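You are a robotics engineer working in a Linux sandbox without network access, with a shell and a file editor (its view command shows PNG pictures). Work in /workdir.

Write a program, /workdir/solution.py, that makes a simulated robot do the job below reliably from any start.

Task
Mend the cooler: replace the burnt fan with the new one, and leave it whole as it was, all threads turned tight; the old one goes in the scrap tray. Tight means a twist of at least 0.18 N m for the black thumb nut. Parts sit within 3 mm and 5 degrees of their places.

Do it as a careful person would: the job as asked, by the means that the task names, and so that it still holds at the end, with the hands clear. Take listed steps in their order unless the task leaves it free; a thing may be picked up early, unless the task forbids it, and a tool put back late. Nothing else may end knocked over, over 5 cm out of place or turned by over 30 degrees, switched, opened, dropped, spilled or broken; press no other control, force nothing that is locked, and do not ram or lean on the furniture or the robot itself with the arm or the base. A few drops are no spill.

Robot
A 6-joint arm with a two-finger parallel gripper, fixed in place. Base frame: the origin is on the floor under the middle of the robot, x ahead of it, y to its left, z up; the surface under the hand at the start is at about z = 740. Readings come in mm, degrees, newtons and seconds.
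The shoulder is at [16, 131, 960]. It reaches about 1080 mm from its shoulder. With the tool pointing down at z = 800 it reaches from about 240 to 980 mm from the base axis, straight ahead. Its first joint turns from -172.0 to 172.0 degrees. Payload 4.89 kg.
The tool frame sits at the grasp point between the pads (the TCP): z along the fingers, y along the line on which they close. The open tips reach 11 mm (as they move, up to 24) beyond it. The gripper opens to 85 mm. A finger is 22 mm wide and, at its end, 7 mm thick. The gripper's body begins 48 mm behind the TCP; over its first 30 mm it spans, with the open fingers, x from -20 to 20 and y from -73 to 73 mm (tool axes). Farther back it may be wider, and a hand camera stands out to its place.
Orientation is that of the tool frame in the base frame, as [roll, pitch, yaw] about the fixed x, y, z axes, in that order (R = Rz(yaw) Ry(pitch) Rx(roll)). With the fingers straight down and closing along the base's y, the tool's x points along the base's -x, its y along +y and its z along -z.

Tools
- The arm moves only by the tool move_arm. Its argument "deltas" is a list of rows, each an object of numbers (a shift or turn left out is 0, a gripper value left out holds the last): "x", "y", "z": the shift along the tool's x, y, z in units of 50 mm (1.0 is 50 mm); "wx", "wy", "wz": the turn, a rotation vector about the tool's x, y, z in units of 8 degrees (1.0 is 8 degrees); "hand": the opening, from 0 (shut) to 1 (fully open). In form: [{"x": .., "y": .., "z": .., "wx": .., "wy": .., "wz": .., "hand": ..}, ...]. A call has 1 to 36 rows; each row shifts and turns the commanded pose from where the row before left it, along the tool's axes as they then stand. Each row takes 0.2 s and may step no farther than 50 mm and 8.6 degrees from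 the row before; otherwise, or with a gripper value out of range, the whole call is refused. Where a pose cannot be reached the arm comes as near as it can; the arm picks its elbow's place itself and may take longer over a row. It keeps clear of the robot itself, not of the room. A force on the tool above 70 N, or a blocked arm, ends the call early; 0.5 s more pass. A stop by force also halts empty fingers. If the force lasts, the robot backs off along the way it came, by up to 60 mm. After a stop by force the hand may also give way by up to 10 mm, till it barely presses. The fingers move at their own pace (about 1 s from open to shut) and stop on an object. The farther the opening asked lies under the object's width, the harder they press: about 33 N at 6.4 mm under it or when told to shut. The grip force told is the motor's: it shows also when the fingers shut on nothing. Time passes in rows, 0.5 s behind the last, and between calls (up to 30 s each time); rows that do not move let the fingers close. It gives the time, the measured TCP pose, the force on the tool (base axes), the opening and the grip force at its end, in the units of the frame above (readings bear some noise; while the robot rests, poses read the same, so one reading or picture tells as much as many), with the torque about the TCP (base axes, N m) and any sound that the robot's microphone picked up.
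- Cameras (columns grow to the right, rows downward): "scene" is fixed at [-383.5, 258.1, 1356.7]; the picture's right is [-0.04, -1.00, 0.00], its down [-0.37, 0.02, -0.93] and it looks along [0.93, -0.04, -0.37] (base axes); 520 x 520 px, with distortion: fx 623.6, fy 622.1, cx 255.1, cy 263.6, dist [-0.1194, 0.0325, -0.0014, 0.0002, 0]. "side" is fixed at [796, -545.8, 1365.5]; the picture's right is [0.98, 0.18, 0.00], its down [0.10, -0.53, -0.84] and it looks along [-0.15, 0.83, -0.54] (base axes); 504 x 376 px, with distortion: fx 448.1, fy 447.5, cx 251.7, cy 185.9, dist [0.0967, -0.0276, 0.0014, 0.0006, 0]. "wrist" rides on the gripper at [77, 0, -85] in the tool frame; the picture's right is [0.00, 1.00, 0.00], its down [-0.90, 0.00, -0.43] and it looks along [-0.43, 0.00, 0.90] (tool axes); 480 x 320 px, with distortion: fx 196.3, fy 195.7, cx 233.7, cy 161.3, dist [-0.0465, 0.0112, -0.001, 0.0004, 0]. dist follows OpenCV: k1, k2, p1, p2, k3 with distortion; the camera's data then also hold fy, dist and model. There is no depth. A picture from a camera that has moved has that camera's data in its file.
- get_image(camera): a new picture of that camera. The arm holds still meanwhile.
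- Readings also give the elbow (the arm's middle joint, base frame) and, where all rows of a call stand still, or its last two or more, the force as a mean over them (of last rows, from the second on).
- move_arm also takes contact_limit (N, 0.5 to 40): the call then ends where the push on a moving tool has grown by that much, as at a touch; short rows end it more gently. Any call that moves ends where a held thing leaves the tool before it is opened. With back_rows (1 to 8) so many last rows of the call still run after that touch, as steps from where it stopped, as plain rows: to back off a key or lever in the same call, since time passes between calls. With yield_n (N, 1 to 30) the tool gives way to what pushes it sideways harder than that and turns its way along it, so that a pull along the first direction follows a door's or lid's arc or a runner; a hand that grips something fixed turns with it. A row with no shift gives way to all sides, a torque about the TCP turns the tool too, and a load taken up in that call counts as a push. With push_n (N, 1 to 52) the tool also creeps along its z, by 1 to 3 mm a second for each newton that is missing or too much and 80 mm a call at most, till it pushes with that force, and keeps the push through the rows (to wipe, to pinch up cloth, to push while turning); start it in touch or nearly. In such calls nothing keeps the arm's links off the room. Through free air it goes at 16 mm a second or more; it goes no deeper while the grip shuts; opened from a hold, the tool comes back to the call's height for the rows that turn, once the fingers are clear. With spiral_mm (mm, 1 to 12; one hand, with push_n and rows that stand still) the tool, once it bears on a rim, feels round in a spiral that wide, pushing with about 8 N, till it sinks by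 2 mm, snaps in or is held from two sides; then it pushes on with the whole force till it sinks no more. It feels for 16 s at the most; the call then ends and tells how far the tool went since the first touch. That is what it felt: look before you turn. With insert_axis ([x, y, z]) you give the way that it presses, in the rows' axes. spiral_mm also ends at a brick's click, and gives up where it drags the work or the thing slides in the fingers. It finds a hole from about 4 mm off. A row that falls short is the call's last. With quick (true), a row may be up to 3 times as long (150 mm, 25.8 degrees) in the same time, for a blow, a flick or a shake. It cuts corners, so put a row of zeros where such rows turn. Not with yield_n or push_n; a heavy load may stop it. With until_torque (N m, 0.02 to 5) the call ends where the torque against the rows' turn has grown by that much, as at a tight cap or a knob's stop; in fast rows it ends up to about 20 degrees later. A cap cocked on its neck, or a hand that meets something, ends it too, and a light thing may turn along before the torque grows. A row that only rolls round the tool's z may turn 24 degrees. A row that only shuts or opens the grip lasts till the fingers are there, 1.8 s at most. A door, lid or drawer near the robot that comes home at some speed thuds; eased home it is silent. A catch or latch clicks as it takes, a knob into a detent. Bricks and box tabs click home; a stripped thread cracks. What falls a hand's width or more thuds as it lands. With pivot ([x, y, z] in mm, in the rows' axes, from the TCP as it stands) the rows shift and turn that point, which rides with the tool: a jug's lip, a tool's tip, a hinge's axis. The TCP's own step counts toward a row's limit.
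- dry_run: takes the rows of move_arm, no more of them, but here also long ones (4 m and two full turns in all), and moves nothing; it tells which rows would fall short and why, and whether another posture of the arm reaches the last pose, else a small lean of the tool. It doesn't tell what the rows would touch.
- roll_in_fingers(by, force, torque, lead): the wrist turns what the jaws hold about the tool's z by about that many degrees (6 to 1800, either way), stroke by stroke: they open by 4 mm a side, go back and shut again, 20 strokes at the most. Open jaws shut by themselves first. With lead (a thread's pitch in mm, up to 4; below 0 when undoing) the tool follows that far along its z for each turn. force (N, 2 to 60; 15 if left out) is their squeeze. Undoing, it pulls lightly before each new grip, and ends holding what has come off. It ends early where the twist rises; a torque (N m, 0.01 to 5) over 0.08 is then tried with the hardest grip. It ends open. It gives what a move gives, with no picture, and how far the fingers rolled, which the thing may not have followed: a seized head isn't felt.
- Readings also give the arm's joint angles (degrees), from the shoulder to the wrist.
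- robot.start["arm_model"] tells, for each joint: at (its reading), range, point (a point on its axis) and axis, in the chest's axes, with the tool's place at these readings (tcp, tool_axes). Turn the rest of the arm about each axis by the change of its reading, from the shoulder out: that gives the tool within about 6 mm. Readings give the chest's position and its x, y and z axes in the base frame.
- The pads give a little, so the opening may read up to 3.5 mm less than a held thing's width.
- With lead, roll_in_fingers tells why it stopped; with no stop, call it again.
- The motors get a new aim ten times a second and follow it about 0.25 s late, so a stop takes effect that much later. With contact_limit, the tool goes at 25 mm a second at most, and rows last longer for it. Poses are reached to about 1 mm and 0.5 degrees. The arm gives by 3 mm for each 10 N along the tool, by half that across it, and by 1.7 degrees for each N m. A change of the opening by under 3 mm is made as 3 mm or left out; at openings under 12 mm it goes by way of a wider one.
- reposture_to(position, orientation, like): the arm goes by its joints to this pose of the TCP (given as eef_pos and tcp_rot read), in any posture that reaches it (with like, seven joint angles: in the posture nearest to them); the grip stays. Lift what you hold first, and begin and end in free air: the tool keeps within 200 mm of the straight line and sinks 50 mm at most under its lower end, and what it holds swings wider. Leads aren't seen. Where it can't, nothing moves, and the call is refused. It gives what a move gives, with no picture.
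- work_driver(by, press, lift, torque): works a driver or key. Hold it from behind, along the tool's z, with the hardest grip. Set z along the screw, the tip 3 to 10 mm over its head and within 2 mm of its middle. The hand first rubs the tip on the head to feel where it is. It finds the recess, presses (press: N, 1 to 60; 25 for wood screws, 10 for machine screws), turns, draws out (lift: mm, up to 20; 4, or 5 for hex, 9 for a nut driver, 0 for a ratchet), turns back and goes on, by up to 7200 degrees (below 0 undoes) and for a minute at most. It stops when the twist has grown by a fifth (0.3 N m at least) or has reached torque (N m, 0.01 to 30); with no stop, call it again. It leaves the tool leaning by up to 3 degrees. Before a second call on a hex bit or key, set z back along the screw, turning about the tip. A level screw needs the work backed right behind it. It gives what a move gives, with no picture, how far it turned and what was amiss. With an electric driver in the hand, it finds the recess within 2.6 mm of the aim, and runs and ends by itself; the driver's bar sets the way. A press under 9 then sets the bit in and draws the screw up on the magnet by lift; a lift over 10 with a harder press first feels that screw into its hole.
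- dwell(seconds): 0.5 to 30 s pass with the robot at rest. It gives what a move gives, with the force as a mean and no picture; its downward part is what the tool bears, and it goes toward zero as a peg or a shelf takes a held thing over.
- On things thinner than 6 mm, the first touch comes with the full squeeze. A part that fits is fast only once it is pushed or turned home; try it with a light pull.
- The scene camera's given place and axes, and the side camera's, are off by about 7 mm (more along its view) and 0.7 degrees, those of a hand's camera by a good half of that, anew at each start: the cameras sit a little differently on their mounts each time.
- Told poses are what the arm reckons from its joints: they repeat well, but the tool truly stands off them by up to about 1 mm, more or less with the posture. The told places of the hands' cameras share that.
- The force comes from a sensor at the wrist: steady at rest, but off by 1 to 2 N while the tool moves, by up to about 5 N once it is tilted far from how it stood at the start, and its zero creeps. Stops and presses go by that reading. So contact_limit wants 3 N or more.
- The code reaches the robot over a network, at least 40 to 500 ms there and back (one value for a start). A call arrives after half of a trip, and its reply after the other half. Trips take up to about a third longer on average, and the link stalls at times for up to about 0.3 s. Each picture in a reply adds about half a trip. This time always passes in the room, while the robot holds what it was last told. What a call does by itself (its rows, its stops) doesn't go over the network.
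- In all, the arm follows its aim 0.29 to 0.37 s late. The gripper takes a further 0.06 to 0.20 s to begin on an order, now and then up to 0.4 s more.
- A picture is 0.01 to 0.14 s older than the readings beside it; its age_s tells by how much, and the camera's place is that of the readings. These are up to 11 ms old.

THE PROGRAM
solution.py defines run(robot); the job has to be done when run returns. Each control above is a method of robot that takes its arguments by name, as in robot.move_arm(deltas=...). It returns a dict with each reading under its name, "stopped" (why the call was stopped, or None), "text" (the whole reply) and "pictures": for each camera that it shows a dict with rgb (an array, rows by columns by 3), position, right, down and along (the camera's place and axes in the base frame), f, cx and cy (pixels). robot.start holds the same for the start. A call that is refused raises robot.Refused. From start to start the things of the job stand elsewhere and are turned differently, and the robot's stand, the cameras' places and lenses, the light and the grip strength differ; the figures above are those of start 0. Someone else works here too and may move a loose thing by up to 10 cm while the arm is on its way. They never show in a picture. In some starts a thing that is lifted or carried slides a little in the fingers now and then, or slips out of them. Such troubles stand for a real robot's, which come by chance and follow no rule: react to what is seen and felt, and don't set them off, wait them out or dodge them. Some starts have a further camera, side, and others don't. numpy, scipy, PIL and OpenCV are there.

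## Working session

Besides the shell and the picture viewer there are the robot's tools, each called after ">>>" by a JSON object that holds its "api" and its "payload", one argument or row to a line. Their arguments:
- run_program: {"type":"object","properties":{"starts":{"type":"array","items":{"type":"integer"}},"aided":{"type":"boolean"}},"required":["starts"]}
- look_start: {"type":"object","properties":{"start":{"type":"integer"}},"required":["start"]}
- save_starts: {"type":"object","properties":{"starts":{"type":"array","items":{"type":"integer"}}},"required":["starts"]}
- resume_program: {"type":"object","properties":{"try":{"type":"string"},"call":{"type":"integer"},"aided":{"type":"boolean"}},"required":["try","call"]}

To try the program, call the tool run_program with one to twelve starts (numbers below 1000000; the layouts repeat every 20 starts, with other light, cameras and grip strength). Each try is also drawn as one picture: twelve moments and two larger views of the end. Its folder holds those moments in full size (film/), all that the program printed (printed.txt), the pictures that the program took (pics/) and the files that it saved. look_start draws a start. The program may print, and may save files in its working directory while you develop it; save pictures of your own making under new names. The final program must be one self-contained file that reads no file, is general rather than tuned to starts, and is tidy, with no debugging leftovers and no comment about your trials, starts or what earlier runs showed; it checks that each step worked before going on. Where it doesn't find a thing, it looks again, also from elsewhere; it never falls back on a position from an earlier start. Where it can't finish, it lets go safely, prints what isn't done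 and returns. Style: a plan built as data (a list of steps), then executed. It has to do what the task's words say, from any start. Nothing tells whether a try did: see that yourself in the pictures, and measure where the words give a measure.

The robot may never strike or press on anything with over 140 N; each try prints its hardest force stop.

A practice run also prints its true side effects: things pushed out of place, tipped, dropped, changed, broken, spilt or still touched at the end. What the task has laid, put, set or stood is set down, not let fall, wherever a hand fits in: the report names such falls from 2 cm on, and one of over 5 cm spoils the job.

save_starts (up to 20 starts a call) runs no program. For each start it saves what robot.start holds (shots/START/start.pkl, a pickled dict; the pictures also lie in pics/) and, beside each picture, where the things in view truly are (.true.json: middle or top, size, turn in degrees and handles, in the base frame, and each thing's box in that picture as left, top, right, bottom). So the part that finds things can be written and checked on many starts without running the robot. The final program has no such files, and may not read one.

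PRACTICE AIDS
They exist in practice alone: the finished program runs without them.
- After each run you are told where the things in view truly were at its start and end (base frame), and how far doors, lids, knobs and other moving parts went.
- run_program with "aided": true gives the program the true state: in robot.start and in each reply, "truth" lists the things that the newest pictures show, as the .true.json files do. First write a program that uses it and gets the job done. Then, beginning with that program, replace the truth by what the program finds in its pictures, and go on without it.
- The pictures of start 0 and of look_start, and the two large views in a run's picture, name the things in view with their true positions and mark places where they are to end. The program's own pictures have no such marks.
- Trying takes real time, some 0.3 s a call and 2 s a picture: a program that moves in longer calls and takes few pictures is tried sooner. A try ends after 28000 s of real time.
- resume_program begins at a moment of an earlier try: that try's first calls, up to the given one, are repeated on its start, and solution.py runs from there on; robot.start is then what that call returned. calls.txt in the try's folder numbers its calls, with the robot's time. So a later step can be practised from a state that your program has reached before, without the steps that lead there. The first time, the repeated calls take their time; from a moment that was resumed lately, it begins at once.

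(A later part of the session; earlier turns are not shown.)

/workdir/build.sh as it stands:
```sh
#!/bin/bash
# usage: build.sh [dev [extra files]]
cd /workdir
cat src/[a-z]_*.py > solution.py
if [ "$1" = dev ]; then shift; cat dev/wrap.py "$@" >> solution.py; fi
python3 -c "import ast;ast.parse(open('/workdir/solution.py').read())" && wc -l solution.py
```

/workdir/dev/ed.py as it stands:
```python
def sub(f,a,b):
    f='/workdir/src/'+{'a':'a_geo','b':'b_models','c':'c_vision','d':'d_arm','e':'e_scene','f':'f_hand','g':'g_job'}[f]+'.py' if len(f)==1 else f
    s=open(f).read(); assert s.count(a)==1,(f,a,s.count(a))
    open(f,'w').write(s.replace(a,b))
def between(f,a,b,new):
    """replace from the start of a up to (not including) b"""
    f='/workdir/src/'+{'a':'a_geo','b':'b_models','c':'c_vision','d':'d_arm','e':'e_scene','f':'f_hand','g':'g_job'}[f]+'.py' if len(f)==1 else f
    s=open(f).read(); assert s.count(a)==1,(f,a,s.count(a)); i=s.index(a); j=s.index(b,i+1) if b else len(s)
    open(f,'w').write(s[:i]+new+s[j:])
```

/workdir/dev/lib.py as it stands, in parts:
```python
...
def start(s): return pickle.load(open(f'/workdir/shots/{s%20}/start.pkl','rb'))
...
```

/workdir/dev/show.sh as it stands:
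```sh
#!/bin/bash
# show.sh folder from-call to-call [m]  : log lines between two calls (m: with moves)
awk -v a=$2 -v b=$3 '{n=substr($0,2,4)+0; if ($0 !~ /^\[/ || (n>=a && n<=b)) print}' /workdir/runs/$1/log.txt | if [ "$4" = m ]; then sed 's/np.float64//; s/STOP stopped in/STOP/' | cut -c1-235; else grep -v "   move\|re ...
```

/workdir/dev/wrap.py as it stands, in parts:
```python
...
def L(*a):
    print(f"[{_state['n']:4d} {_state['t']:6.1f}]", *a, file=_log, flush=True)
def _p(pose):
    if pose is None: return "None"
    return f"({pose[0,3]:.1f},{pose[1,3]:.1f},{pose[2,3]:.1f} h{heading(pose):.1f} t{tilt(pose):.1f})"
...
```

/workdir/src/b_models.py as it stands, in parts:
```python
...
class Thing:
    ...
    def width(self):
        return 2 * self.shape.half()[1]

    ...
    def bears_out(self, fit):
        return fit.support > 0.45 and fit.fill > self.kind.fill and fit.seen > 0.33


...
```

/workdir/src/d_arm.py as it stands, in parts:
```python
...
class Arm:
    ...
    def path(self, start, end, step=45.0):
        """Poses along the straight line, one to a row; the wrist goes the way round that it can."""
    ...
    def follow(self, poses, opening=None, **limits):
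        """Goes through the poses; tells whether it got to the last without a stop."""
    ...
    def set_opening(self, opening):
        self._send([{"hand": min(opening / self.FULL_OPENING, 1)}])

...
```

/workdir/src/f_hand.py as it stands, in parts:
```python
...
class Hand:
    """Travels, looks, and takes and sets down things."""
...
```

```bash
cd /workdir; dev/show.sh 018_start40 0 130 | grep -v guess | cut -c1-190; grep push_n runs/018_start40/log.txt
```

```text
[   0    0.0] STEP put the burnt fan in the scrap tray cpu 1 rss 86
[   0    0.0]  > find burnt fan
[   3  416.3]   FIT f001 search:burnt fan v1 sup 0.89 fill 0.87 seen 1.00 (808.4,76.2,760.2 h152.0 t90.0)  | truth burnt fan [808.0, 77.0, 760.0] yaw 152.0 tilt 90 err [ 0.4 -0.8  0.2]
[   6  435.4]   FIT f002 search:burnt fan v2 sup 0.89 fill 0.83 seen 1.00 (808.5,75.9,760.3 h152.1 t90.0)  | truth burnt fan [808.0, 77.0, 760.0] yaw 152.0 tilt 90 err [ 0.5 -1.1  0.3]
[   6  435.4]   FIT f003 search:new fan v2 sup 0.82 fill 0.90 seen 1.00 (829.0,136.7,754.6 h122.3 t0.0)  | truth fan [828.0, 138.0, 754.0] yaw 33.0 tilt 0 err [ 1.  -1.3  0.6]
[   6  435.4]  > take burnt fan
[   6  435.4]  > drag_clear burnt fan
[   9  458.9]   FIT f004 track:confirm v3 sup 0.85 fill 0.87 seen 1.00 (809.1,75.9,760.2 h152.2 t90.0)  | truth burnt fan [808.0, 77.0, 760.0] yaw 152.0 tilt 90 err [ 1.1 -1.1  0.2]
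[  10  461.2]  > lower (808.5,75.9,804.2 h-117.9 t180.0) force=4
[  12  465.9]  < lower 0.00 cpu 0.0 
[  14  471.5] SAYS put the burnt fan in the scrap tray: the burnt fan had to be slid into the open first
[  15  473.9]  > find burnt fan
[  18  476.2]   FIT f005 search:burnt fan v4 sup 0.95 fill 0.91 seen 1.00 (779.3,77.3,757.5 h95.2 t90.3)  | truth burnt fan [778.0, 78.0, 760.0] yaw -27.0 tilt 90 err [ 1.3 -0.7 -2.5]
[  21  490.9]   FIT f006 search:burnt fan v5 sup 0.96 fill 0.92 seen 1.00 (778.7,76.7,759.9 h152.0 t90.0)  | truth burnt fan [778.0, 78.0, 760.0] yaw -27.0 tilt 90 err [ 0.7 -1.3 -0.1]
[  21  490.9]   FIT f007 search:right nut v5 sup 0.96 fill 0.62 seen 1.00 (656.6,63.4,748.4 h172.6 t0.0)  | truth black thumb nut [656.0, 64.0, 748.0] yaw 83.0 tilt 0 err [ 0.6 -0.6  0.4]
[  21  490.9]   FIT f008 search:new fan v5 sup 0.93 fill 0.86 seen 1.00 (829.3,136.6,754.2 h-56.7 t0.0)  | truth fan [828.0, 138.0, 754.0] yaw 33.0 tilt 0 err [ 1.3 -1.4  0.2]
[  21  490.9]  > take burnt fan
[  21  490.9]  < choose_grasp Grasp(770.2,81.3,768.3 h-28.0 t130.0)(0.0,-0.0,12.6 h0.0 t140.0) cpu 0.0 
[  24  519.9]   FIT f009 track:confirm v6 sup 0.16 fill 0.00 seen 1.00 (766.0,86.3,760.2 h-26.4 t90.0)  | truth fan [828.0, 138.0, 754.0] yaw 33.0 tilt 0 err [-62.  -51.7   6.2]
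[  24  519.9] SAYS put the burnt fan in the scrap tray: the burnt fan is not where it was
[  25  522.7]  > find burnt fan
[  28  526.1]   FIT f010 search:burnt fan v7 sup 0.93 fill 0.80 seen 1.00 (756.4,167.5,760.0 h151.5 t90.0)  | truth burnt fan [756.0, 168.0, 760.0] yaw -16.0 tilt 90 err [ 0.4 -0.5  0. ]
[  31  543.4]   FIT f011 search:burnt fan v8 sup 0.81 fill 0.85 seen 1.00 (756.2,167.1,760.2 h-27.8 t90.0)  | truth burnt fan [756.0, 168.0, 760.0] yaw -16.0 tilt 90 err [ 0.2 -0.9  0.2]
[  31  543.4]   FIT f012 search:right nut v8 sup 0.93 fill 0.84 seen 1.00 (656.2,63.4,748.6 h137.8 t0.0)  | truth black thumb nut [656.0, 64.0, 748.0] yaw 83.0 tilt 0 err [ 0.2 -0.6  0.6]
[  31  543.4]   FIT f013 search:new fan v8 sup 0.88 fill 0.91 seen 1.00 (828.9,136.4,754.7 h32.7 t0.0)  | truth fan [828.0, 138.0, 754.0] yaw 33.0 tilt 0 err [ 0.9 -1.6  0.7]
[  31  543.4]  > take burnt fan
[  31  543.4]  < choose_grasp Grasp(762.2,163.9,772.1 h-27.8 t150.0)(0.0,-0.0,13.7 h-0.0 t120.0) cpu 0.0 
[  34  576.0]   FIT f014 track:confirm v9 sup 0.58 fill 0.78 seen 1.00 (754.7,167.6,760.2 h152.0 t90.0)  | truth burnt fan [756.0, 168.0, 760.0] yaw -16.0 tilt 90 err [-1.3 -0.4  0.2]
[  37  580.5]   FIT f015 track:confirm v10 sup 0.49 fill 0.81 seen 0.99 (754.4,167.6,760.2 h-27.4 t90.0)  | truth burnt fan [756.0, 168.0, 760.0] yaw -16.0 tilt 90 err [-1.6 -0.4  0.2]
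[  43  588.1]  < choose_setting ((887.7,28.2,744.2 h134.5 t0.0),180,0) cpu 0.0 
[  46  593.2]   FIT f016 track:confirm v11 sup 0.97 fill 0.99 seen 0.28 (889.6,30.4,755.2 h134.6 t0.0)  | truth scrap tray [888.0, 32.0, 755.0] yaw -45.0 tilt 0 err [ 1.6 -1.6  0.2]
[  46  593.2] SAYS put the burnt fan in the scrap tray: the tray is not where it was
[  47  596.1]  > find tray
[  50  599.5]   FIT f017 search:tray v12 sup 0.93 fill 0.89 seen 1.00 (889.6,30.1,755.1 h-45.6 t0.0)  | truth scrap tray [888.0, 32.0, 755.0] yaw -45.0 tilt 0 err [ 1.6 -1.9  0.1]
[  53  610.1]   FIT f018 search:tray v13 sup 0.93 fill 0.94 seen 1.00 (889.6,30.1,755.3 h-45.6 t0.0)  | truth scrap tray [888.0, 32.0, 755.0] yaw -45.0 tilt 0 err [ 1.6 -1.9  0.3]
[  53  610.1]   FIT f019 search:new fan v13 sup 0.54 fill 0.00 seen 1.00 (829.3,137.6,754.0 h-56.5 t0.0)  | truth fan [828.0, 138.0, 754.0] yaw 33.0 tilt 0 err [ 1.3 -0.4 -0. ]
[  53  610.1]  > take burnt fan
[  53  610.1]  < choose_setting ((889.6,30.1,744.2 h-45.6 t0.0),90,0) cpu 0.0 
[  56  617.6]   FIT f020 track:confirm v14 sup 0.97 fill 1.00 seen 0.31 (889.0,29.9,755.2 h-45.5 t0.0)  | truth scrap tray [888.0, 32.0, 755.0] yaw -45.0 tilt 0 err [ 1.  -2.1  0.2]
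[  56  617.6] SAYS put the burnt fan in the scrap tray: the tray is not where it was
[  57  620.4]  > find tray
[  60  623.8]   FIT f021 search:tray v15 sup 0.97 fill 0.99 seen 1.00 (889.5,29.9,755.1 h-45.6 t0.0)  | truth scrap tray [888.0, 32.0, 755.0] yaw -45.0 tilt 0 err [ 1.5 -2.1  0.1]
[  63  629.1]   FIT f022 search:tray v16 sup 0.93 fill 0.99 seen 1.00 (889.6,29.9,755.2 h-45.7 t0.0)  | truth scrap tray [888.0, 32.0, 755.0] yaw -45.0 tilt 0 err [ 1.6 -2.1  0.2]
[  63  629.1]   FIT f023 search:new fan v16 sup 0.76 fill 0.78 seen 1.00 (829.5,136.8,754.8 h32.7 t0.0)  | truth fan [828.0, 138.0, 754.0] yaw 33.0 tilt 0 err [ 1.5 -1.2  0.8]
[  63  629.1]  > take burnt fan
[  63  629.1]  < choose_setting ((889.6,29.9,744.2 h-45.7 t0.0),90,0) cpu 0.0 
[  66  637.9]   FIT f024 track:confirm v17 sup 0.87 fill 0.99 seen 0.30 (887.2,31.6,755.2 h-45.4 t0.0)  | truth scrap tray [888.0, 32.0, 755.0] yaw -45.0 tilt 0 err [-0.8 -0.4  0.2]
[  66  637.9] SAYS put the burnt fan in the scrap tray: the tray is not where it was
[  67  640.7]  > find tray
[  70  644.0]   FIT f025 search:tray v18 sup 0.97 fill 0.99 seen 1.00 (889.2,30.0,754.8 h-45.6 t0.0)  | truth scrap tray [888.0, 32.0, 755.0] yaw -45.0 tilt 0 err [ 1.2 -2.  -0.2]
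[  73  649.4]   FIT f026 search:tray v19 sup 0.91 fill 0.99 seen 1.00 (889.4,29.9,755.0 h-45.7 t0.0)  | truth scrap tray [888.0, 32.0, 755.0] yaw -45.0 tilt 0 err [ 1.4 -2.1  0. ]
[  73  649.4]   FIT f027 search:new fan v19 sup 0.78 fill 0.78 seen 1.00 (829.0,137.2,754.2 h122.6 t0.0)  | truth fan [828.0, 138.0, 754.0] yaw 33.0 tilt 0 err [ 1.  -0.8  0.2]
[  73  649.4]  > take burnt fan
[  73  649.4]  < choose_setting ((889.4,29.9,744.2 h-45.7 t0.0),90,0) cpu 0.0 
[  76  658.6]   FIT f028 track:confirm v20 sup 0.97 fill 0.98 seen 0.32 (888.9,29.9,755.2 h-45.6 t0.0)  | truth scrap tray [888.0, 32.0, 755.0] yaw -45.0 tilt 0 err [ 0.9 -2.1  0.2]
[  76  658.6] SAYS put the burnt fan in the scrap tray: the tray is not where it was
[  77  661.4]  > find tray
[  80  664.7]   FIT f029 search:tray v21 sup 0.97 fill 0.99 seen 1.00 (889.3,30.2,755.3 h-135.6 t0.0)  | truth scrap tray [888.0, 32.0, 755.0] yaw -45.0 tilt 0 err [ 1.3 -1.8  0.3]
[  83  669.7]   FIT f030 search:tray v22 sup 0.94 fill 0.99 seen 1.00 (889.5,30.0,754.8 h-45.6 t0.0)  | truth scrap tray [888.0, 32.0, 755.0] yaw -45.0 tilt 0 err [ 1.5 -2.  -0.2]
[  83  669.7]   FIT f031 search:new fan v22 sup 0.73 fill 0.78 seen 1.00 (829.3,137.2,754.4 h122.3 t0.0)  | truth fan [828.0, 138.0, 754.0] yaw 33.0 tilt 0 err [ 1.3 -0.8  0.4]
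[  83  669.7]  > take burnt fan
[  83  669.7]  < choose_setting ((889.5,30.0,744.2 h-45.6 t0.0),90,0) cpu 0.0 
[  86  678.9]   FIT f032 track:confirm v23 sup 0.97 fill 1.00 seen 0.31 (888.8,30.0,755.2 h-45.6 t0.0)  | truth scrap tray [888.0, 32.0, 755.0] yaw -45.0 tilt 0 err [ 0.8 -2.   0.2]
[  86  678.9] SAYS put the burnt fan in the scrap tray: the tray is not where it was
[  87  681.7]  > find tray
[  90  685.1]   FIT f033 search:tray v24 sup 0.97 fill 0.98 seen 1.00 (889.4,29.9,754.9 h-135.5 t0.0)  | truth scrap tray [888.0, 32.0, 755.0] yaw -45.0 tilt 0 err [ 1.4 -2.1 -0.1]
[  93  691.4]   FIT f034 search:tray v25 sup 0.93 fill 0.99 seen 1.00 (889.6,29.8,755.0 h-135.6 t0.0)  | truth scrap tray [888.0, 32.0, 755.0] yaw -45.0 tilt 0 err [ 1.6 -2.2 -0. ]
[  93  691.4]   FIT f035 search:new fan v25 sup 0.79 fill 0.75 seen 1.00 (829.3,136.8,754.7 h123.0 t0.0)  | truth fan [828.0, 138.0, 754.0] yaw 33.0 tilt 0 err [ 1.3 -1.2  0.7]
[  93  691.4]  > take burnt fan
[  93  691.4]  < choose_setting ((889.6,29.8,744.2 h-135.6 t0.0),180,0) cpu 0.0 
[  96  700.5]   FIT f036 track:confirm v26 sup 0.97 fill 0.92 seen 0.36 (888.8,29.8,755.2 h-135.4 t0.0)  | truth scrap tray [888.0, 32.0, 755.0] yaw -45.0 tilt 0 err [ 0.8 -2.2  0.2]
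[  96  700.5]  < choose_setting ((888.8,29.8,744.2 h-135.4 t0.0),180,0) cpu 0.0 
[  99  703.1]   FIT f037 track:confirm v27 sup 0.97 fill 0.94 seen 0.36 (888.8,29.9,755.2 h-135.4 t0.0)  | truth scrap tray [888.0, 32.0, 755.0] yaw -45.0 tilt 0 err [ 0.8 -2.1  0.2]
[ 101  704.6]   FIT f038 track:check_hold v28 sup 0.71 fill 0.76 seen 0.84 (891.5,32.7,794.6 h44.4 t1.1)  | truth burnt fan [892.0, 35.0, 795.0] yaw -136.0 tilt 178 err [-0.5 -2.3 -0.4]
[ 101  704.6]  < check_hold True cpu 0.2 (-4.6,0.0,23.0 h0.0 t128.9)
[ 102  706.1]  > lower (878.4,19.6,776.9 h44.6 t130.0) beyond=10
[ 104  710.9]  < lower -0.52 cpu 0.0 
[ 108  715.0]   FIT f039 track:confirm v29 sup 0.67 fill 0.76 seen 1.00 (887.4,28.5,758.2 h43.9 t0.0)  | truth burnt fan [888.0, 31.0, 758.0] yaw -136.0 tilt 180 err [-0.6 -2.5  0.2]
[ 113  720.5]   FIT f040 track:confirm v31 sup 0.93 fill 0.94 seen 0.88 (889.4,29.8,755.2 h-135.6 t0.0)  | truth scrap tray [888.0, 32.0, 755.0] yaw -45.0 tilt 0 err [ 1.4 -2.2  0.2]
[ 115  722.1]   FIT f041 track:confirm v32 sup 0.69 fill 0.89 seen 1.00 (888.4,29.4,758.2 h43.8 t0.0)  | truth burnt fan [888.0, 31.0, 758.0] yaw -136.0 tilt 180 err [ 0.4 -1.6  0.2]
[  13  468.9]    move 11 {'x': 14.3, 'y': 27.0, 'z': -0.2} {'push_n': 7.0} -> [779.5, 75.8, 804.1] [-179.5, 0.2, -117.9] F[2.0, -1.2, 7.1] T[0.08, 0.02, 0.03] w0.0 j-66.8  
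```

```bash
cd /workdir; cat > /tmp/e.py <<'E'
exec(open('/workdir/dev/ed.py').read())
sub('b','fit.fill > self.kind.fill and fit.seen > 0.33','fit.fill > self.kind.fill and fit.seen > (0.15 if fit.support > 0.8 else 0.33)')
E
python3 /tmp/e.py
cat > dev/inject2.py <<'E'


# ---- fault injection (practice only): opens the fingers near the cooler's edge
_plan = {}
_run1 = run
def run(robot):
    rng = np.random.default_rng(int(robot.start["pictures"]["wrist"]["rgb"].sum()))
    cases = [(n, o) for n in ("grille", "cassette", "frame", "left nut", "right nut") for o in (1, -1)] + [("burnt fan", 1), ("new fan", -1), ("new fan", -1)]
    for i in rng.choice(len(cases), 4, replace=False): _plan[cases[i]] = rng.uniform(8, 75)
    _run1(robot)
_follow0 = Hand.follow
def _follow(self, poses, **o):
    if self.held and len(poses) and "contact_limit" not in o:
        home = self.scene.home(self.held)
        off = lambda p: np.hypot(*((p @ self.in_hand) - home)[:2, 3])
        way = 1 if off(poses[-1]) > off(self.arm.aim) else -1
        r = _plan.get((self.held.name, way))
        if r and way * off(self.arm.aim) < way * r < way * off(poses[-1]):
            k = next(i for i, p in enumerate(poses) if way * off(p) > way * r)
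            a = ([self.arm.aim] + list(poses))[k]
            mid = min(self.arm.path(a, poses[k], 3), key=lambda p: abs(off(p) - r))
            if self.arm.follow(list(poses[:k]) + [mid], **o):
                del _plan[self.held.name, way]
                w = self.held.width()
                L("SAYS INJECT", self.held.name, f"r={r:.0f}", _p(self.arm.pose @ self.in_hand))
                self.arm.set_opening(w + 10); self.arm.set_opening(w - 10)
                return _follow0(self, [poses[k]], **o) and _follow0(self, poses[k + 1:], **o)
            return _follow0(self, [], **o) and False
    return _follow0(self, poses, **o)
Hand.follow = _follow
E
./build.sh dev dev/inject2.py
```

```text
1961 solution.py
```

>>> {"api": "run_program", "payload": {
  "starts": [9,11,15,16,17,18,20,21,23,26,30,34],
  "aided": true
}}

```text
start 9: the program ran to its end; ended at 5675 s after 1045 calls; force stops 0; side effects: none; picture: runs/019_start9/film.png
truly, at the start (base frame, mm): fan middle [680.0, -156.0, 800.0], turned -90.0 degrees; fan middle [754.0, -399.0, 754.0], turned -169.0 degrees; fan middle [680.0, -244.0, 800.0], turned -90.0 degrees; blue fan frame middle [680.0, -200.0, 819.0], turned -90.0 degrees; yellow filter cassette middle [680.0, -200.0, 830.0], turned -90.0 degrees; fan grille middle [680.0, -200.0, 840.0], turned -90.0 degrees; black thumb nut middle [680.0, -118.0, 853.0], turned -90.0 degrees; black thumb nut middle [680.0, -282.0, 853.0], turned -90.0 degrees; burnt fan middle [680.0, -200.0, 800.0], turned -90.0 degrees; scrap tray top [700.0, -555.0, 744.0], turned -90.0 degrees
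truly, at the end (base frame, mm): fan middle [680.0, -156.0, 800.0], turned -90.0 degrees; fan middle [754.0, -399.0, 754.0], turned -169.0 degrees; fan middle [680.0, -244.0, 800.0], turned -90.0 degrees; blue fan frame middle [681.0, -200.0, 819.0], turned -90.0 degrees; yellow filter cassette middle [680.0, -199.0, 830.0], turned -90.0 degrees; fan grille middle [680.0, -199.0, 841.0], turned -90.0 degrees; black thumb nut middle [662.0, -121.0, 794.0], turned -77.0 degrees; black thumb nut middle [680.0, -282.0, 853.0], turned -90.0 degrees; burnt fan middle [680.0, -200.0, 800.0], turned -90.0 degrees; scrap tray top [700.0, -555.0, 744.0], turned -90.0 degrees; leaflet middle [918.0, -290.0, 873.0], turned -86.0 degrees; scrap tray middle [700.0, -555.0, 755.0], turned -90.0 degrees
Stopped: 12 attempts failed. Not done: take off the left nut; take off the right nut; lift off the grille; lif
t=5674.9 calls=1045

start 11: the program ran to its end; ended at 1882 s after 781 calls; force stops 0; side effects: none; picture: runs/019_start11/film.png
truly, at the start (base frame, mm): fan middle [591.0, 300.0, 800.0], turned -45.0 degrees; fan middle [850.0, 137.0, 754.0], turned -144.0 degrees; fan middle [653.0, 238.0, 800.0], turned -45.0 degrees; blue fan frame middle [622.0, 269.0, 819.0], turned -45.0 degrees; yellow filter cassette middle [622.0, 269.0, 830.0], turned -45.0 degrees; fan grille middle [622.0, 269.0, 840.0], turned -45.0 degrees; black thumb nut middle [564.0, 327.0, 853.0], turned -45.0 degrees; black thumb nut middle [680.0, 211.0, 853.0], turned -45.0 degrees; burnt fan middle [622.0, 269.0, 800.0], turned -45.0 degrees; scrap tray top [887.0, 32.0, 744.0], turned -45.0 degrees
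truly, at the end (base frame, mm): fan middle [591.0, 300.0, 800.0], turned -45.0 degrees; fan middle [622.0, 269.0, 800.0], turned -135.0 degrees; fan middle [653.0, 238.0, 800.0], turned -45.0 degrees; blue fan frame middle [622.0, 269.0, 819.0], turned -45.0 degrees; yellow filter cassette middle [623.0, 269.0, 830.0], turned -45.0 degrees; fan grille middle [622.0, 269.0, 840.0], turned -45.0 degrees; black thumb nut middle [564.0, 327.0, 854.0], turned -41.0 degrees; black thumb nut middle [680.0, 211.0, 853.0], turned 29.0 degrees; burnt fan middle [895.0, 37.0, 758.0], turned 45.0 degrees; scrap tray top [887.0, 32.0, 744.0], turned -45.0 degrees; leaflet middle [851.0, 386.0, 873.0], turned -47.0 degrees
The cooler is mended.
t=1882.3 calls=781

start 15: the program ran to its end; ended at 1914 s after 802 calls; force stops 0; side effects: none; picture: runs/019_start15/film.png
truly, at the start (base frame, mm): fan middle [680.0, -256.0, 800.0], turned -90.0 degrees; fan middle [777.0, -486.0, 754.0], turned 97.0 degrees; fan middle [680.0, -344.0, 800.0], turned -90.0 degrees; blue fan frame middle [680.0, -300.0, 819.0], turned -90.0 degrees; yellow filter cassette middle [680.0, -300.0, 830.0], turned -90.0 degrees; fan grille middle [680.0, -300.0, 840.0], turned -90.0 degrees; black thumb nut middle [680.0, -218.0, 853.0], turned -90.0 degrees; black thumb nut middle [680.0, -382.0, 853.0], turned -90.0 degrees; burnt fan middle [680.0, -300.0, 800.0], turned -90.0 degrees; scrap tray top [700.0, -655.0, 744.0], turned -90.0 degrees
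truly, at the end (base frame, mm): fan middle [680.0, -255.0, 800.0], turned -90.0 degrees; fan middle [680.0, -300.0, 800.0], turned 90.0 degrees; fan middle [680.0, -344.0, 800.0], turned -90.0 degrees; blue fan frame middle [681.0, -301.0, 819.0], turned -90.0 degrees; yellow filter cassette middle [681.0, -300.0, 830.0], turned -90.0 degrees; fan grille middle [680.0, -300.0, 840.0], turned -90.0 degrees; black thumb nut middle [680.0, -218.0, 854.0], turned -9.0 degrees; black thumb nut middle [680.0, -382.0, 853.0], turned -96.0 degrees; burnt fan middle [701.0, -627.0, 758.0], turned -90.0 degrees; scrap tray top [700.0, -655.0, 744.0], turned -90.0 degrees; leaflet middle [931.0, -353.0, 873.0], turned -89.0 degrees
The cooler is mended.
t=1914.1 calls=802

start 16: the program ran to its end; ended at 1292 s after 361 calls; force stops 0; side effects: none; picture: runs/019_start16/film.png
truly, at the start (base frame, mm): fan middle [630.0, -256.0, 800.0], turned -90.0 degrees; fan middle [597.0, -499.0, 754.0], turned 116.0 degrees; fan middle [630.0, -344.0, 800.0], turned -90.0 degrees; blue fan frame middle [630.0, -300.0, 819.0], turned -90.0 degrees; yellow filter cassette middle [630.0, -300.0, 830.0], turned -90.0 degrees; fan grille middle [630.0, -300.0, 840.0], turned -90.0 degrees; black thumb nut middle [630.0, -218.0, 853.0], turned -90.0 degrees; black thumb nut middle [630.0, -382.0, 853.0], turned -90.0 degrees; burnt fan middle [630.0, -300.0, 800.0], turned -90.0 degrees; scrap tray top [650.0, -655.0, 744.0], turned -90.0 degrees
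truly, at the end (base frame, mm): fan middle [630.0, -256.0, 800.0], turned -90.0 degrees; fan middle [448.0, -201.0, 767.0], turned 172.0 degrees; fan middle [630.0, -344.0, 800.0], turned -90.0 degrees; blue fan frame middle [409.0, -140.0, 745.0], turned -91.0 degrees; yellow filter cassette middle [484.0, -308.0, 746.0], turned -99.0 degrees; fan grille middle [320.0, -300.0, 744.0], turned -90.0 degrees; black thumb nut middle [510.0, -129.0, 748.0], turned 24.0 degrees; black thumb nut middle [492.0, -485.0, 752.0], turned -67.0 degrees; scrap tray top [650.0, -655.0, 744.0], turned -90.0 degrees; leaflet middle [829.0, -210.0, 873.0], turned -82.0 degrees
^~~~~~~~~~~~~~~~~~~~~~
TypeError: can't multiply sequence by non-int of type 'numpy.bool'

t=1291.7 calls=361

start 17: the program ran to its end; ended at 1310 s after 641 calls; force stops 0; side effects: none; picture: runs/019_start17/film.png
truly, at the start (base frame, mm): fan middle [680.0, -106.0, 800.0], turned -90.0 degrees; fan middle [632.0, -323.0, 754.0], turned -144.0 degrees; fan middle [680.0, -194.0, 800.0], turned -90.0 degrees; blue fan frame middle [680.0, -150.0, 819.0], turned -90.0 degrees; yellow filter cassette middle [680.0, -150.0, 830.0], turned -90.0 degrees; fan grille middle [680.0, -150.0, 840.0], turned -90.0 degrees; black thumb nut middle [680.0, -68.0, 853.0], turned -90.0 degrees; black thumb nut middle [680.0, -232.0, 853.0], turned -90.0 degrees; burnt fan middle [680.0, -150.0, 800.0], turned -90.0 degrees; scrap tray top [676.0, -457.0, 744.0], turned 172.0 degrees; leaflet middle [905.0, -242.0, 873.0], turned -97.0 degrees
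truly, at the end (base frame, mm): fan middle [680.0, -106.0, 800.0], turned -90.0 degrees; fan middle [681.0, -149.0, 800.0], turned 180.0 degrees; fan middle [680.0, -194.0, 800.0], turned -90.0 degrees; blue fan frame middle [680.0, -151.0, 819.0], turned -90.0 degrees; yellow filter cassette middle [680.0, -149.0, 830.0], turned -90.0 degrees; fan grille middle [680.0, -149.0, 840.0], turned -90.0 degrees; black thumb nut middle [680.0, -68.0, 854.0], turned -13.0 degrees; black thumb nut middle [680.0, -232.0, 853.0], turned 129.0 degrees; burnt fan middle [678.0, -455.0, 758.0], turned -98.0 degrees; scrap tray top [676.0, -457.0, 744.0], turned 172.0 degrees; leaflet middle [905.0, -242.0, 873.0], turned -97.0 degrees; scrap tray middle [676.0, -457.0, 755.0], turned 172.0 degrees
The cooler is mended.
t=1310.0 calls=641

start 18: the program ran to its end; ended at 2565 s after 889 calls; force stops 0; side effects: none; picture: runs/019_start18/film.png
truly, at the start (base frame, mm): fan middle [591.0, 441.0, 800.0], turned -45.0 degrees; fan middle [693.0, 243.0, 754.0], turned 149.0 degrees; fan middle [653.0, 379.0, 800.0], turned -45.0 degrees; blue fan frame middle [622.0, 410.0, 819.0], turned -45.0 degrees; yellow filter cassette middle [622.0, 410.0, 830.0], turned -45.0 degrees; fan grille middle [622.0, 410.0, 840.0], turned -45.0 degrees; black thumb nut middle [564.0, 468.0, 853.0], turned -45.0 degrees; black thumb nut middle [680.0, 352.0, 853.0], turned -45.0 degrees; burnt fan middle [622.0, 410.0, 800.0], turned -45.0 degrees; scrap tray top [887.0, 173.0, 744.0], turned -45.0 degrees
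truly, at the end (base frame, mm): fan middle [591.0, 441.0, 800.0], turned -45.0 degrees; fan middle [622.0, 410.0, 800.0], turned 135.0 degrees; fan middle [653.0, 379.0, 800.0], turned -45.0 degrees; blue fan frame middle [624.0, 410.0, 819.0], turned -45.0 degrees; yellow filter cassette middle [623.0, 411.0, 830.0], turned -45.0 degrees; fan grille middle [622.0, 411.0, 840.0], turned -45.0 degrees; black thumb nut middle [564.0, 468.0, 854.0], turned -52.0 degrees; black thumb nut middle [680.0, 352.0, 853.0], turned 57.0 degrees; burnt fan middle [887.0, 174.0, 758.0], turned -45.0 degrees; scrap tray top [887.0, 173.0, 744.0], turned -45.0 degrees; leaflet middle [750.0, 633.0, 873.0], turned -42.0 degrees
The cooler is mended.
t=2564.5 calls=889

start 20: the program ran to its end; ended at 1244 s after 676 calls; force stops 0; side effects: none; picture: runs/019_start20/film.png
truly, at the start (base frame, mm): fan middle [591.0, 300.0, 800.0], turned -45.0 degrees; fan middle [828.0, 138.0, 754.0], turned 33.0 degrees; fan middle [653.0, 238.0, 800.0], turned -45.0 degrees; blue fan frame middle [622.0, 269.0, 819.0], turned -45.0 degrees; yellow filter cassette middle [622.0, 269.0, 830.0], turned -45.0 degrees; fan grille middle [622.0, 269.0, 840.0], turned -45.0 degrees; black thumb nut middle [564.0, 327.0, 853.0], turned -45.0 degrees; black thumb nut middle [680.0, 211.0, 853.0], turned -45.0 degrees; burnt fan middle [622.0, 269.0, 800.0], turned -45.0 degrees; scrap tray top [887.0, 32.0, 744.0], turned -45.0 degrees; leaflet middle [878.0, 343.0, 873.0], turned -42.0 degrees
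truly, at the end (base frame, mm): fan middle [592.0, 300.0, 800.0], turned -45.0 degrees; fan middle [622.0, 269.0, 800.0], turned 45.0 degrees; fan middle [653.0, 238.0, 800.0], turned -45.0 degrees; blue fan frame middle [623.0, 269.0, 819.0], turned -45.0 degrees; yellow filter cassette middle [623.0, 269.0, 830.0], turned -45.0 degrees; fan grille middle [623.0, 269.0, 840.0], turned -45.0 degrees; black thumb nut middle [564.0, 327.0, 854.0], turned -30.0 degrees; black thumb nut middle [680.0, 211.0, 853.0], turned 156.0 degrees; burnt fan middle [888.0, 33.0, 758.0], turned -45.0 degrees; scrap tray top [887.0, 32.0, 744.0], turned -45.0 degrees; leaflet middle [878.0, 343.0, 873.0], turned -42.0 degrees
The cooler is mended.
t=1243.5 calls=676

start 21: the program ran to its end; ended at 1974 s after 744 calls; force stops 0; side effects: none; picture: runs/019_start21/film.png
truly, at the start (base frame, mm): fan middle [630.0, -106.0, 800.0], turned -90.0 degrees; fan middle [644.0, -333.0, 754.0], turned -99.0 degrees; fan middle [630.0, -194.0, 800.0], turned -90.0 degrees; blue fan frame middle [630.0, -150.0, 819.0], turned -90.0 degrees; yellow filter cassette middle [630.0, -150.0, 830.0], turned -90.0 degrees; fan grille middle [630.0, -150.0, 840.0], turned -90.0 degrees; black thumb nut middle [630.0, -68.0, 853.0], turned -90.0 degrees; black thumb nut middle [630.0, -232.0, 853.0], turned -90.0 degrees; burnt fan middle [630.0, -150.0, 800.0], turned -90.0 degrees; scrap tray top [702.0, -451.0, 744.0], turned 106.0 degrees
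truly, at the end (base frame, mm): fan middle [630.0, -106.0, 800.0], turned -90.0 degrees; fan middle [630.0, -150.0, 800.0], turned 0.0 degrees; fan middle [630.0, -194.0, 800.0], turned -90.0 degrees; blue fan frame middle [631.0, -151.0, 819.0], turned -90.0 degrees; yellow filter cassette middle [630.0, -150.0, 830.0], turned -90.0 degrees; fan grille middle [630.0, -150.0, 840.0], turned -90.0 degrees; black thumb nut middle [630.0, -68.0, 854.0], turned -25.0 degrees; black thumb nut middle [630.0, -232.0, 853.0], turned -106.0 degrees; burnt fan middle [702.0, -449.0, 758.0], turned -75.0 degrees; scrap tray top [702.0, -451.0, 744.0], turned 106.0 degrees; leaflet middle [876.0, -125.0, 873.0], turned -85.0 degrees; scrap tray middle [702.0, -451.0, 755.0], turned 106.0 degrees
The cooler is mended.
t=1973.5 calls=744

start 23: the program ran to its end; ended at 2049 s after 789 calls; force stops 0; side effects: none; picture: runs/019_start23/film.png
truly, at the start (base frame, mm): fan middle [680.0, -256.0, 800.0], turned -90.0 degrees; fan middle [514.0, -345.0, 754.0], turned -131.0 degrees; fan middle [680.0, -344.0, 800.0], turned -90.0 degrees; blue fan frame middle [680.0, -300.0, 819.0], turned -90.0 degrees; yellow filter cassette middle [680.0, -300.0, 830.0], turned -90.0 degrees; fan grille middle [680.0, -300.0, 840.0], turned -90.0 degrees; black thumb nut middle [680.0, -218.0, 853.0], turned -90.0 degrees; black thumb nut middle [680.0, -382.0, 853.0], turned -90.0 degrees; burnt fan middle [680.0, -300.0, 800.0], turned -90.0 degrees; scrap tray top [741.0, -543.0, 744.0], turned -178.0 degrees
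truly, at the end (base frame, mm): fan middle [680.0, -256.0, 800.0], turned -90.0 degrees; fan middle [681.0, -299.0, 800.0], turned 0.0 degrees; fan middle [680.0, -344.0, 800.0], turned -90.0 degrees; blue fan frame middle [680.0, -300.0, 819.0], turned -90.0 degrees; yellow filter cassette middle [681.0, -300.0, 830.0], turned -90.0 degrees; fan grille middle [681.0, -300.0, 840.0], turned -90.0 degrees; black thumb nut middle [680.0, -218.0, 854.0], turned -168.0 degrees; black thumb nut middle [680.0, -382.0, 853.0], turned -97.0 degrees; burnt fan middle [741.0, -528.0, 764.0], turned 2.0 degrees; scrap tray top [741.0, -543.0, 744.0], turned -178.0 degrees; leaflet middle [962.0, -297.0, 873.0], turned -89.0 degrees; scrap tray middle [741.0, -543.0, 755.0], turned -178.0 degrees
The cooler is mended.
t=2048.8 calls=789

start 26: the program ran to its end; ended at 1312 s after 701 calls; force stops 0; side effects: none; picture: runs/019_start26/film.png
truly, at the start (base frame, mm): fan middle [780.0, -256.0, 800.0], turned -90.0 degrees; fan middle [866.0, -466.0, 754.0], turned 158.0 degrees; fan middle [780.0, -344.0, 800.0], turned -90.0 degrees; blue fan frame middle [780.0, -300.0, 819.0], turned -90.0 degrees; yellow filter cassette middle [780.0, -300.0, 830.0], turned -90.0 degrees; fan grille middle [780.0, -300.0, 840.0], turned -90.0 degrees; black thumb nut middle [780.0, -218.0, 853.0], turned -90.0 degrees; black thumb nut middle [780.0, -382.0, 853.0], turned -90.0 degrees; burnt fan middle [780.0, -300.0, 800.0], turned -90.0 degrees; scrap tray top [800.0, -655.0, 744.0], turned -90.0 degrees
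truly, at the end (base frame, mm): fan middle [780.0, -256.0, 800.0], turned -90.0 degrees; fan middle [780.0, -300.0, 800.0], turned -90.0 degrees; fan middle [780.0, -344.0, 800.0], turned -90.0 degrees; blue fan frame middle [780.0, -299.0, 819.0], turned -90.0 degrees; yellow filter cassette middle [780.0, -300.0, 830.0], turned -90.0 degrees; fan grille middle [781.0, -300.0, 840.0], turned -90.0 degrees; black thumb nut middle [780.0, -218.0, 854.0], turned 27.0 degrees; black thumb nut middle [780.0, -382.0, 853.0], turned -45.0 degrees; burnt fan middle [810.0, -656.0, 758.0], turned 90.0 degrees; scrap tray top [800.0, -655.0, 744.0], turned -90.0 degrees; leaflet middle [1037.0, -284.0, 873.0], turned -97.0 degrees
The cooler is mended.
t=1311.6 calls=701

start 30: the program ran to its end; ended at 1810 s after 712 calls; force stops 0; side effects: none; picture: runs/019_start30/film.png
truly, at the start (base frame, mm): fan middle [630.0, -106.0, 800.0], turned -90.0 degrees; fan middle [746.0, -192.0, 754.0], turned 38.0 degrees; fan middle [630.0, -194.0, 800.0], turned -90.0 degrees; blue fan frame middle [630.0, -150.0, 819.0], turned -90.0 degrees; yellow filter cassette middle [630.0, -150.0, 830.0], turned -90.0 degrees; fan grille middle [630.0, -150.0, 840.0], turned -90.0 degrees; black thumb nut middle [630.0, -68.0, 853.0], turned -90.0 degrees; black thumb nut middle [630.0, -232.0, 853.0], turned -90.0 degrees; burnt fan middle [630.0, -150.0, 800.0], turned -90.0 degrees; scrap tray top [658.0, -457.0, 744.0], turned -107.0 degrees
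truly, at the end (base frame, mm): fan middle [630.0, -105.0, 800.0], turned -90.0 degrees; fan middle [630.0, -150.0, 800.0], turned 0.0 degrees; fan middle [630.0, -194.0, 800.0], turned -90.0 degrees; blue fan frame middle [631.0, -150.0, 819.0], turned -90.0 degrees; yellow filter cassette middle [631.0, -150.0, 830.0], turned -90.0 degrees; fan grille middle [631.0, -150.0, 840.0], turned -90.0 degrees; black thumb nut middle [630.0, -68.0, 854.0], turned 110.0 degrees; black thumb nut middle [630.0, -232.0, 853.0], turned -93.0 degrees; burnt fan middle [659.0, -454.0, 758.0], turned -106.0 degrees; scrap tray top [658.0, -457.0, 744.0], turned -107.0 degrees; leaflet middle [895.0, -140.0, 873.0], turned -90.0 degrees; scrap tray middle [658.0, -457.0, 755.0], turned -107.0 degrees
The cooler is mended.
t=1810.1 calls=712

start 34: the program ran to its end; ended at 1477 s after 766 calls; force stops 0; side effects: none; picture: runs/019_start34/film.png
truly, at the start (base frame, mm): fan middle [680.0, -306.0, 800.0], turned -90.0 degrees; fan middle [782.0, -338.0, 754.0], turned 69.0 degrees; fan middle [680.0, -394.0, 800.0], turned -90.0 degrees; blue fan frame middle [680.0, -350.0, 819.0], turned -90.0 degrees; yellow filter cassette middle [680.0, -350.0, 830.0], turned -90.0 degrees; fan grille middle [680.0, -350.0, 840.0], turned -90.0 degrees; black thumb nut middle [680.0, -268.0, 853.0], turned -90.0 degrees; black thumb nut middle [680.0, -432.0, 853.0], turned -90.0 degrees; burnt fan middle [680.0, -350.0, 800.0], turned -90.0 degrees; scrap tray top [700.0, -705.0, 744.0], turned -90.0 degrees
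truly, at the end (base frame, mm): fan middle [680.0, -306.0, 800.0], turned -90.0 degrees; fan middle [680.0, -349.0, 800.0], turned 180.0 degrees; fan middle [680.0, -394.0, 800.0], turned -90.0 degrees; blue fan frame middle [681.0, -350.0, 819.0], turned -90.0 degrees; yellow filter cassette middle [681.0, -349.0, 830.0], turned -90.0 degrees; fan grille middle [680.0, -350.0, 840.0], turned -90.0 degrees; black thumb nut middle [680.0, -268.0, 854.0], turned 166.0 degrees; black thumb nut middle [680.0, -432.0, 853.0], turned -107.0 degrees; burnt fan middle [676.0, -705.0, 758.0], turned 180.0 degrees; scrap tray top [700.0, -705.0, 744.0], turned -90.0 degrees; leaflet middle [935.0, -405.0, 873.0], turned -92.0 degrees
The cooler is mended.
t=1477.1 calls=766
```

```bash
cd /workdir; for d in runs/019_*; do echo == $d; grep -E "SAYS" $d/log.txt | sed 's/SAYS //; s/\] [a-z ,]*: /] /' | cut -c1-100 | head -22; done
```

```text
== runs/019_start11
[ 145  316.2] INJECT right nut r=60 (671.5,150.4,879.3 h-22.2 t0.1)
[ 148  320.4] the right nut slipped from the fingers
[ 162  387.9] the grille slipped from the fingers
[ 186  474.4] the grille slipped from the fingers
[ 201  534.8] the grille had to be slid into the open first
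[ 216  586.0] INJECT cassette r=39 (595.9,241.9,880.0 h135.9 t0.4)
[ 219  590.2] the cassette slipped from the fingers
[ 275  713.3] INJECT burnt fan r=22 (639.1,253.6,892.0 h-45.2 t0.2)
[ 278  717.4] the burnt fan slipped from the fingers
[ 434 1005.0] INJECT left nut r=63 (501.4,315.9,869.3 h-87.8 t0.2)
[ 437 1009.4] the left nut slipped from the fingers
[ 573 1479.0] the fingers missed the right nut
[ 781 1882.3] The cooler is mended.
== runs/019_start15
[  76  163.1] INJECT left nut r=33 (652.4,-197.5,879.2 h-54.8 t0.4)
[  79  166.6] the left nut slipped from the fingers
[ 167  766.6] the fingers met something on their way to the right nut
[ 171  774.2] the fingers met something on their way to the right nut
[ 175  781.8] the fingers met something on their way to the right nut
[ 179  789.4] the fingers met something on their way to the right nut
[ 281  974.7] INJECT frame r=46 (633.8,-299.0,877.9 h-89.2 t0.1)
[ 284  978.3] the frame slipped from the fingers
[ 294 1022.0] the frame is not where it was
[ 305 1064.6] the fingers met something on their way to the frame
[ 314 1089.7] the frame had to be slid into the open first
[ 367 1193.1] INJECT new fan r=27 (692.2,-322.5,884.6 h90.8 t0.2)
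[ 370 1196.9] the new fan slipped from the fingers
[ 446 1321.3] INJECT cassette r=25 (656.1,-298.1,876.7 h-89.0 t0.3)
[ 449 1325.0] the cassette slipped from the fingers
[ 528 1457.0] the fingers met something on their way to the left nut
[ 560 1502.8] the fingers met something on their way to the left nut
[ 802 1914.1] The cooler is mended.
== runs/019_start16
[ 142  318.1] INJECT right nut r=36 (601.4,-402.2,877.7 h-66.3 t0.0)
[ 145  322.7] the right nut slipped from the fingers
[ 161  425.7] the right nut is not where it was
[ 177  535.8] the right nut is not where it was
[ 184  558.7] there is no room to grip the right nut
[ 276 1095.3] INJECT cassette r=9 (621.8,-299.4,878.7 h-89.8 t0.1)
[ 279 1099.8] the cassette slipped from the fingers
[ 345 1237.4] INJECT new fan r=63 (620.8,-363.8,892.2 h69.0 t0.5)
[ 348 1242.0] the new fan slipped from the fingers
== runs/019_start17
[  78  164.5] INJECT left nut r=26 (658.3,-51.8,878.2 h-43.3 t0.1)
[  81  168.4] the left nut slipped from the fingers
[ 145  336.4] INJECT right nut r=38 (646.9,-254.2,878.6 h-57.1 t0.3)
[ 148  340.5] the right nut slipped from the fingers
[ 162  406.1] the fingers met something on their way to the right nut
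[ 167  415.7] the fingers met something on their way to the right nut
[ 195  463.1] INJECT grille r=41 (639.4,-150.2,878.2 h91.2 t0.3)
[ 198  467.2] the grille slipped from the fingers
[ 228  545.5] INJECT frame r=65 (646.2,-93.5,878.8 h89.3 t0.1)
[ 231  549.5] the frame slipped from the fingers
[ 251  608.8] the frame slipped from the fingers
[ 261  651.5] the frame is not where it was
[ 641 1310.0] The cooler is mended.
== runs/019_start18
[ 144  295.0] INJECT right nut r=36 (671.4,317.9,878.5 h-5.8 t0.2)
[ 147  298.7] the right nut slipped from the fingers
[ 286 1214.9] INJECT grille r=31 (600.2,388.4,877.7 h-44.6 t0.4)
[ 289 1218.8] the grille slipped from the fingers
[ 420 1438.0] INJECT frame r=34 (599.3,386.7,873.6 h134.8 t0.2)
[ 423 1441.9] the frame slipped from the fingers
[ 608 1753.5] INJECT right nut r=27 (675.1,326.0,875.4 h-25.2 t0.4)
[ 611 1757.8] the right nut slipped from the fingers
[ 889 2564.5] The cooler is mended.
== runs/019_start20
[ 186  344.9] INJECT frame r=29 (601.6,247.5,878.0 h-44.6 t0.2)
[ 189  348.1] the frame slipped from the fingers
[ 285  504.7] INJECT frame r=50 (585.4,231.5,872.6 h135.1 t0.3)
[ 288  508.1] the frame slipped from the fingers
[ 346  635.6] INJECT cassette r=49 (587.4,234.0,875.3 h136.0 t0.1)
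[ 349  639.1] the cassette slipped from the fingers
[ 483  866.3] INJECT right nut r=25 (676.1,187.2,875.1 h-63.7 t0.2)
[ 486  869.8] the right nut slipped from the fingers
[ 676 1243.5] The cooler is mended.
== runs/019_start21
[  76  173.4] INJECT left nut r=33 (604.9,-48.3,879.1 h-46.6 t0.3)
[  79  177.8] the left nut slipped from the fingers
[ 131  555.7] the left nut is not where it was
[ 166  776.1] the fingers met something on their way to the left nut
[ 260  965.1] INJECT grille r=16 (613.8,-149.6,878.4 h-89.6 t0.3)
[ 263  969.8] the grille slipped from the fingers
[ 315 1089.5] INJECT frame r=8 (621.8,-149.9,878.5 h89.9 t0.2)
[ 318 1093.8] the frame slipped from the fingers
[ 333 1150.0] the frame had to be slid into the open first
[ 436 1337.6] INJECT cassette r=75 (554.4,-149.3,873.9 h-88.4 t0.2)
[ 439 1341.9] the cassette slipped from the fingers
[ 455 1404.6] the cassette had to be slid into the open first
[ 744 1973.5] The cooler is mended.
== runs/019_start23
[  81  169.2] INJECT left nut r=47 (641.7,-189.7,878.7 h-59.0 t0.1)
[  84  173.0] the left nut slipped from the fingers
[ 237  631.1] INJECT burnt fan r=50 (692.5,-348.2,892.4 h-89.8 t0.3)
[ 240  635.0] the burnt fan slipped from the fingers
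[ 274  718.0] the burnt fan is not where it was
[ 300  782.4] INJECT new fan r=29 (651.6,-307.6,871.1 h99.0 t0.3)
[ 303  786.4] the new fan slipped from the fingers
[ 454 1031.8] INJECT left nut r=58 (632.8,-185.3,869.7 h-92.7 t0.0)
[ 457 1035.5] the left nut slipped from the fingers
[ 789 2048.8] The cooler is mended.
== runs/019_start26
[ 134  275.8] INJECT right nut r=15 (767.0,-391.7,878.9 h-55.2 t0.2)
[ 137  279.4] the right nut slipped from the fingers
[ 152  344.6] INJECT grille r=12 (769.0,-299.7,878.5 h90.4 t0.1)
[ 155  348.1] the grille slipped from the fingers
[ 175  404.3] the grille slipped from the fingers
[ 222  515.8] INJECT burnt fan r=50 (783.6,-350.5,910.5 h89.6 t2.2)
[ 225  519.6] the burnt fan slipped from the fingers
[ 236  567.2] the fingers met something on their way to the burnt fan
[ 420  807.5] INJECT left nut r=24 (762.6,-204.7,875.2 h-50.0 t0.4)
[ 423  811.1] the left nut slipped from the fingers
[ 701 1311.6] The cooler is mended.
== runs/019_start30
[ 158  353.8] INJECT grille r=18 (613.4,-149.7,878.6 h-89.4 t0.1)
[ 161  358.6] the grille slipped from the fingers
[ 209  485.8] INJECT burnt fan r=8 (631.3,-158.8,894.0 h89.1 t0.3)
[ 212  490.5] the burnt fan slipped from the fingers
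[ 222  539.5] the burnt fan is not where it was
[ 336 1009.4] INJECT new fan r=50 (677.2,-168.0,854.9 h105.7 t0.4)
[ 339 1014.0] the new fan slipped from the fingers
[ 390 1126.3] the frame slipped from the fingers
[ 466 1281.5] INJECT grille r=26 (603.7,-147.2,877.0 h86.2 t0.2)
[ 469 1286.2] the grille slipped from the fingers
[ 712 1810.1] The cooler is mended.
== runs/019_start34
[  77  155.2] INJECT left nut r=40 (648.3,-244.8,878.6 h-59.5 t0.1)
[  80  158.8] the left nut slipped from the fingers
[ 158  335.2] INJECT grille r=46 (634.1,-349.4,877.7 h-88.7 t0.1)
[ 161  338.9] the grille slipped from the fingers
[ 174  386.9] the grille is not where it was
[ 187  429.0] the grille is not where it was
[ 200  472.7] the grille is not where it was
[ 213  515.4] the grille is not where it was
[ 335  713.5] the frame is not where it was
[ 382  805.1] INJECT cassette r=9 (671.9,-349.8,876.6 h90.4 t0.4)
[ 385  808.8] the cassette slipped from the fingers
[ 436  902.0] INJECT grille r=41 (639.7,-350.3,872.2 h91.2 t0.1)
[ 439  905.6] the grille slipped from the fingers
[ 488  992.5] the fingers missed the left nut
[ 766 1477.1] The cooler is mended.
== runs/019_start9
[  79  159.1] INJECT left nut r=57 (636.0,-85.1,879.3 h-57.1 t0.3)
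[  82  162.7] the left nut slipped from the fingers
[ 123  453.3] the left nut is not where it was
[ 246 1203.2] the left nut is not where it was
[ 329 1649.9] the left nut is not where it was
[ 419 2098.1] the left nut is not where it was
[ 533 2733.3] there is no room to grip the left nut
[ 639 3335.9] there is no room to grip the left nut
[ 755 4025.7] the left nut is not where it was
[ 771 4120.5] the left nut is not where it was
[ 892 4885.1] the left nut is not where it was
[ 917 5010.1] there is no room to grip the left nut
[1043 5668.9] the left nut is not where it was
[1045 5674.9] Stopped: 12 attempts failed. Not done: take off the left nut; take off the right nut; 
```

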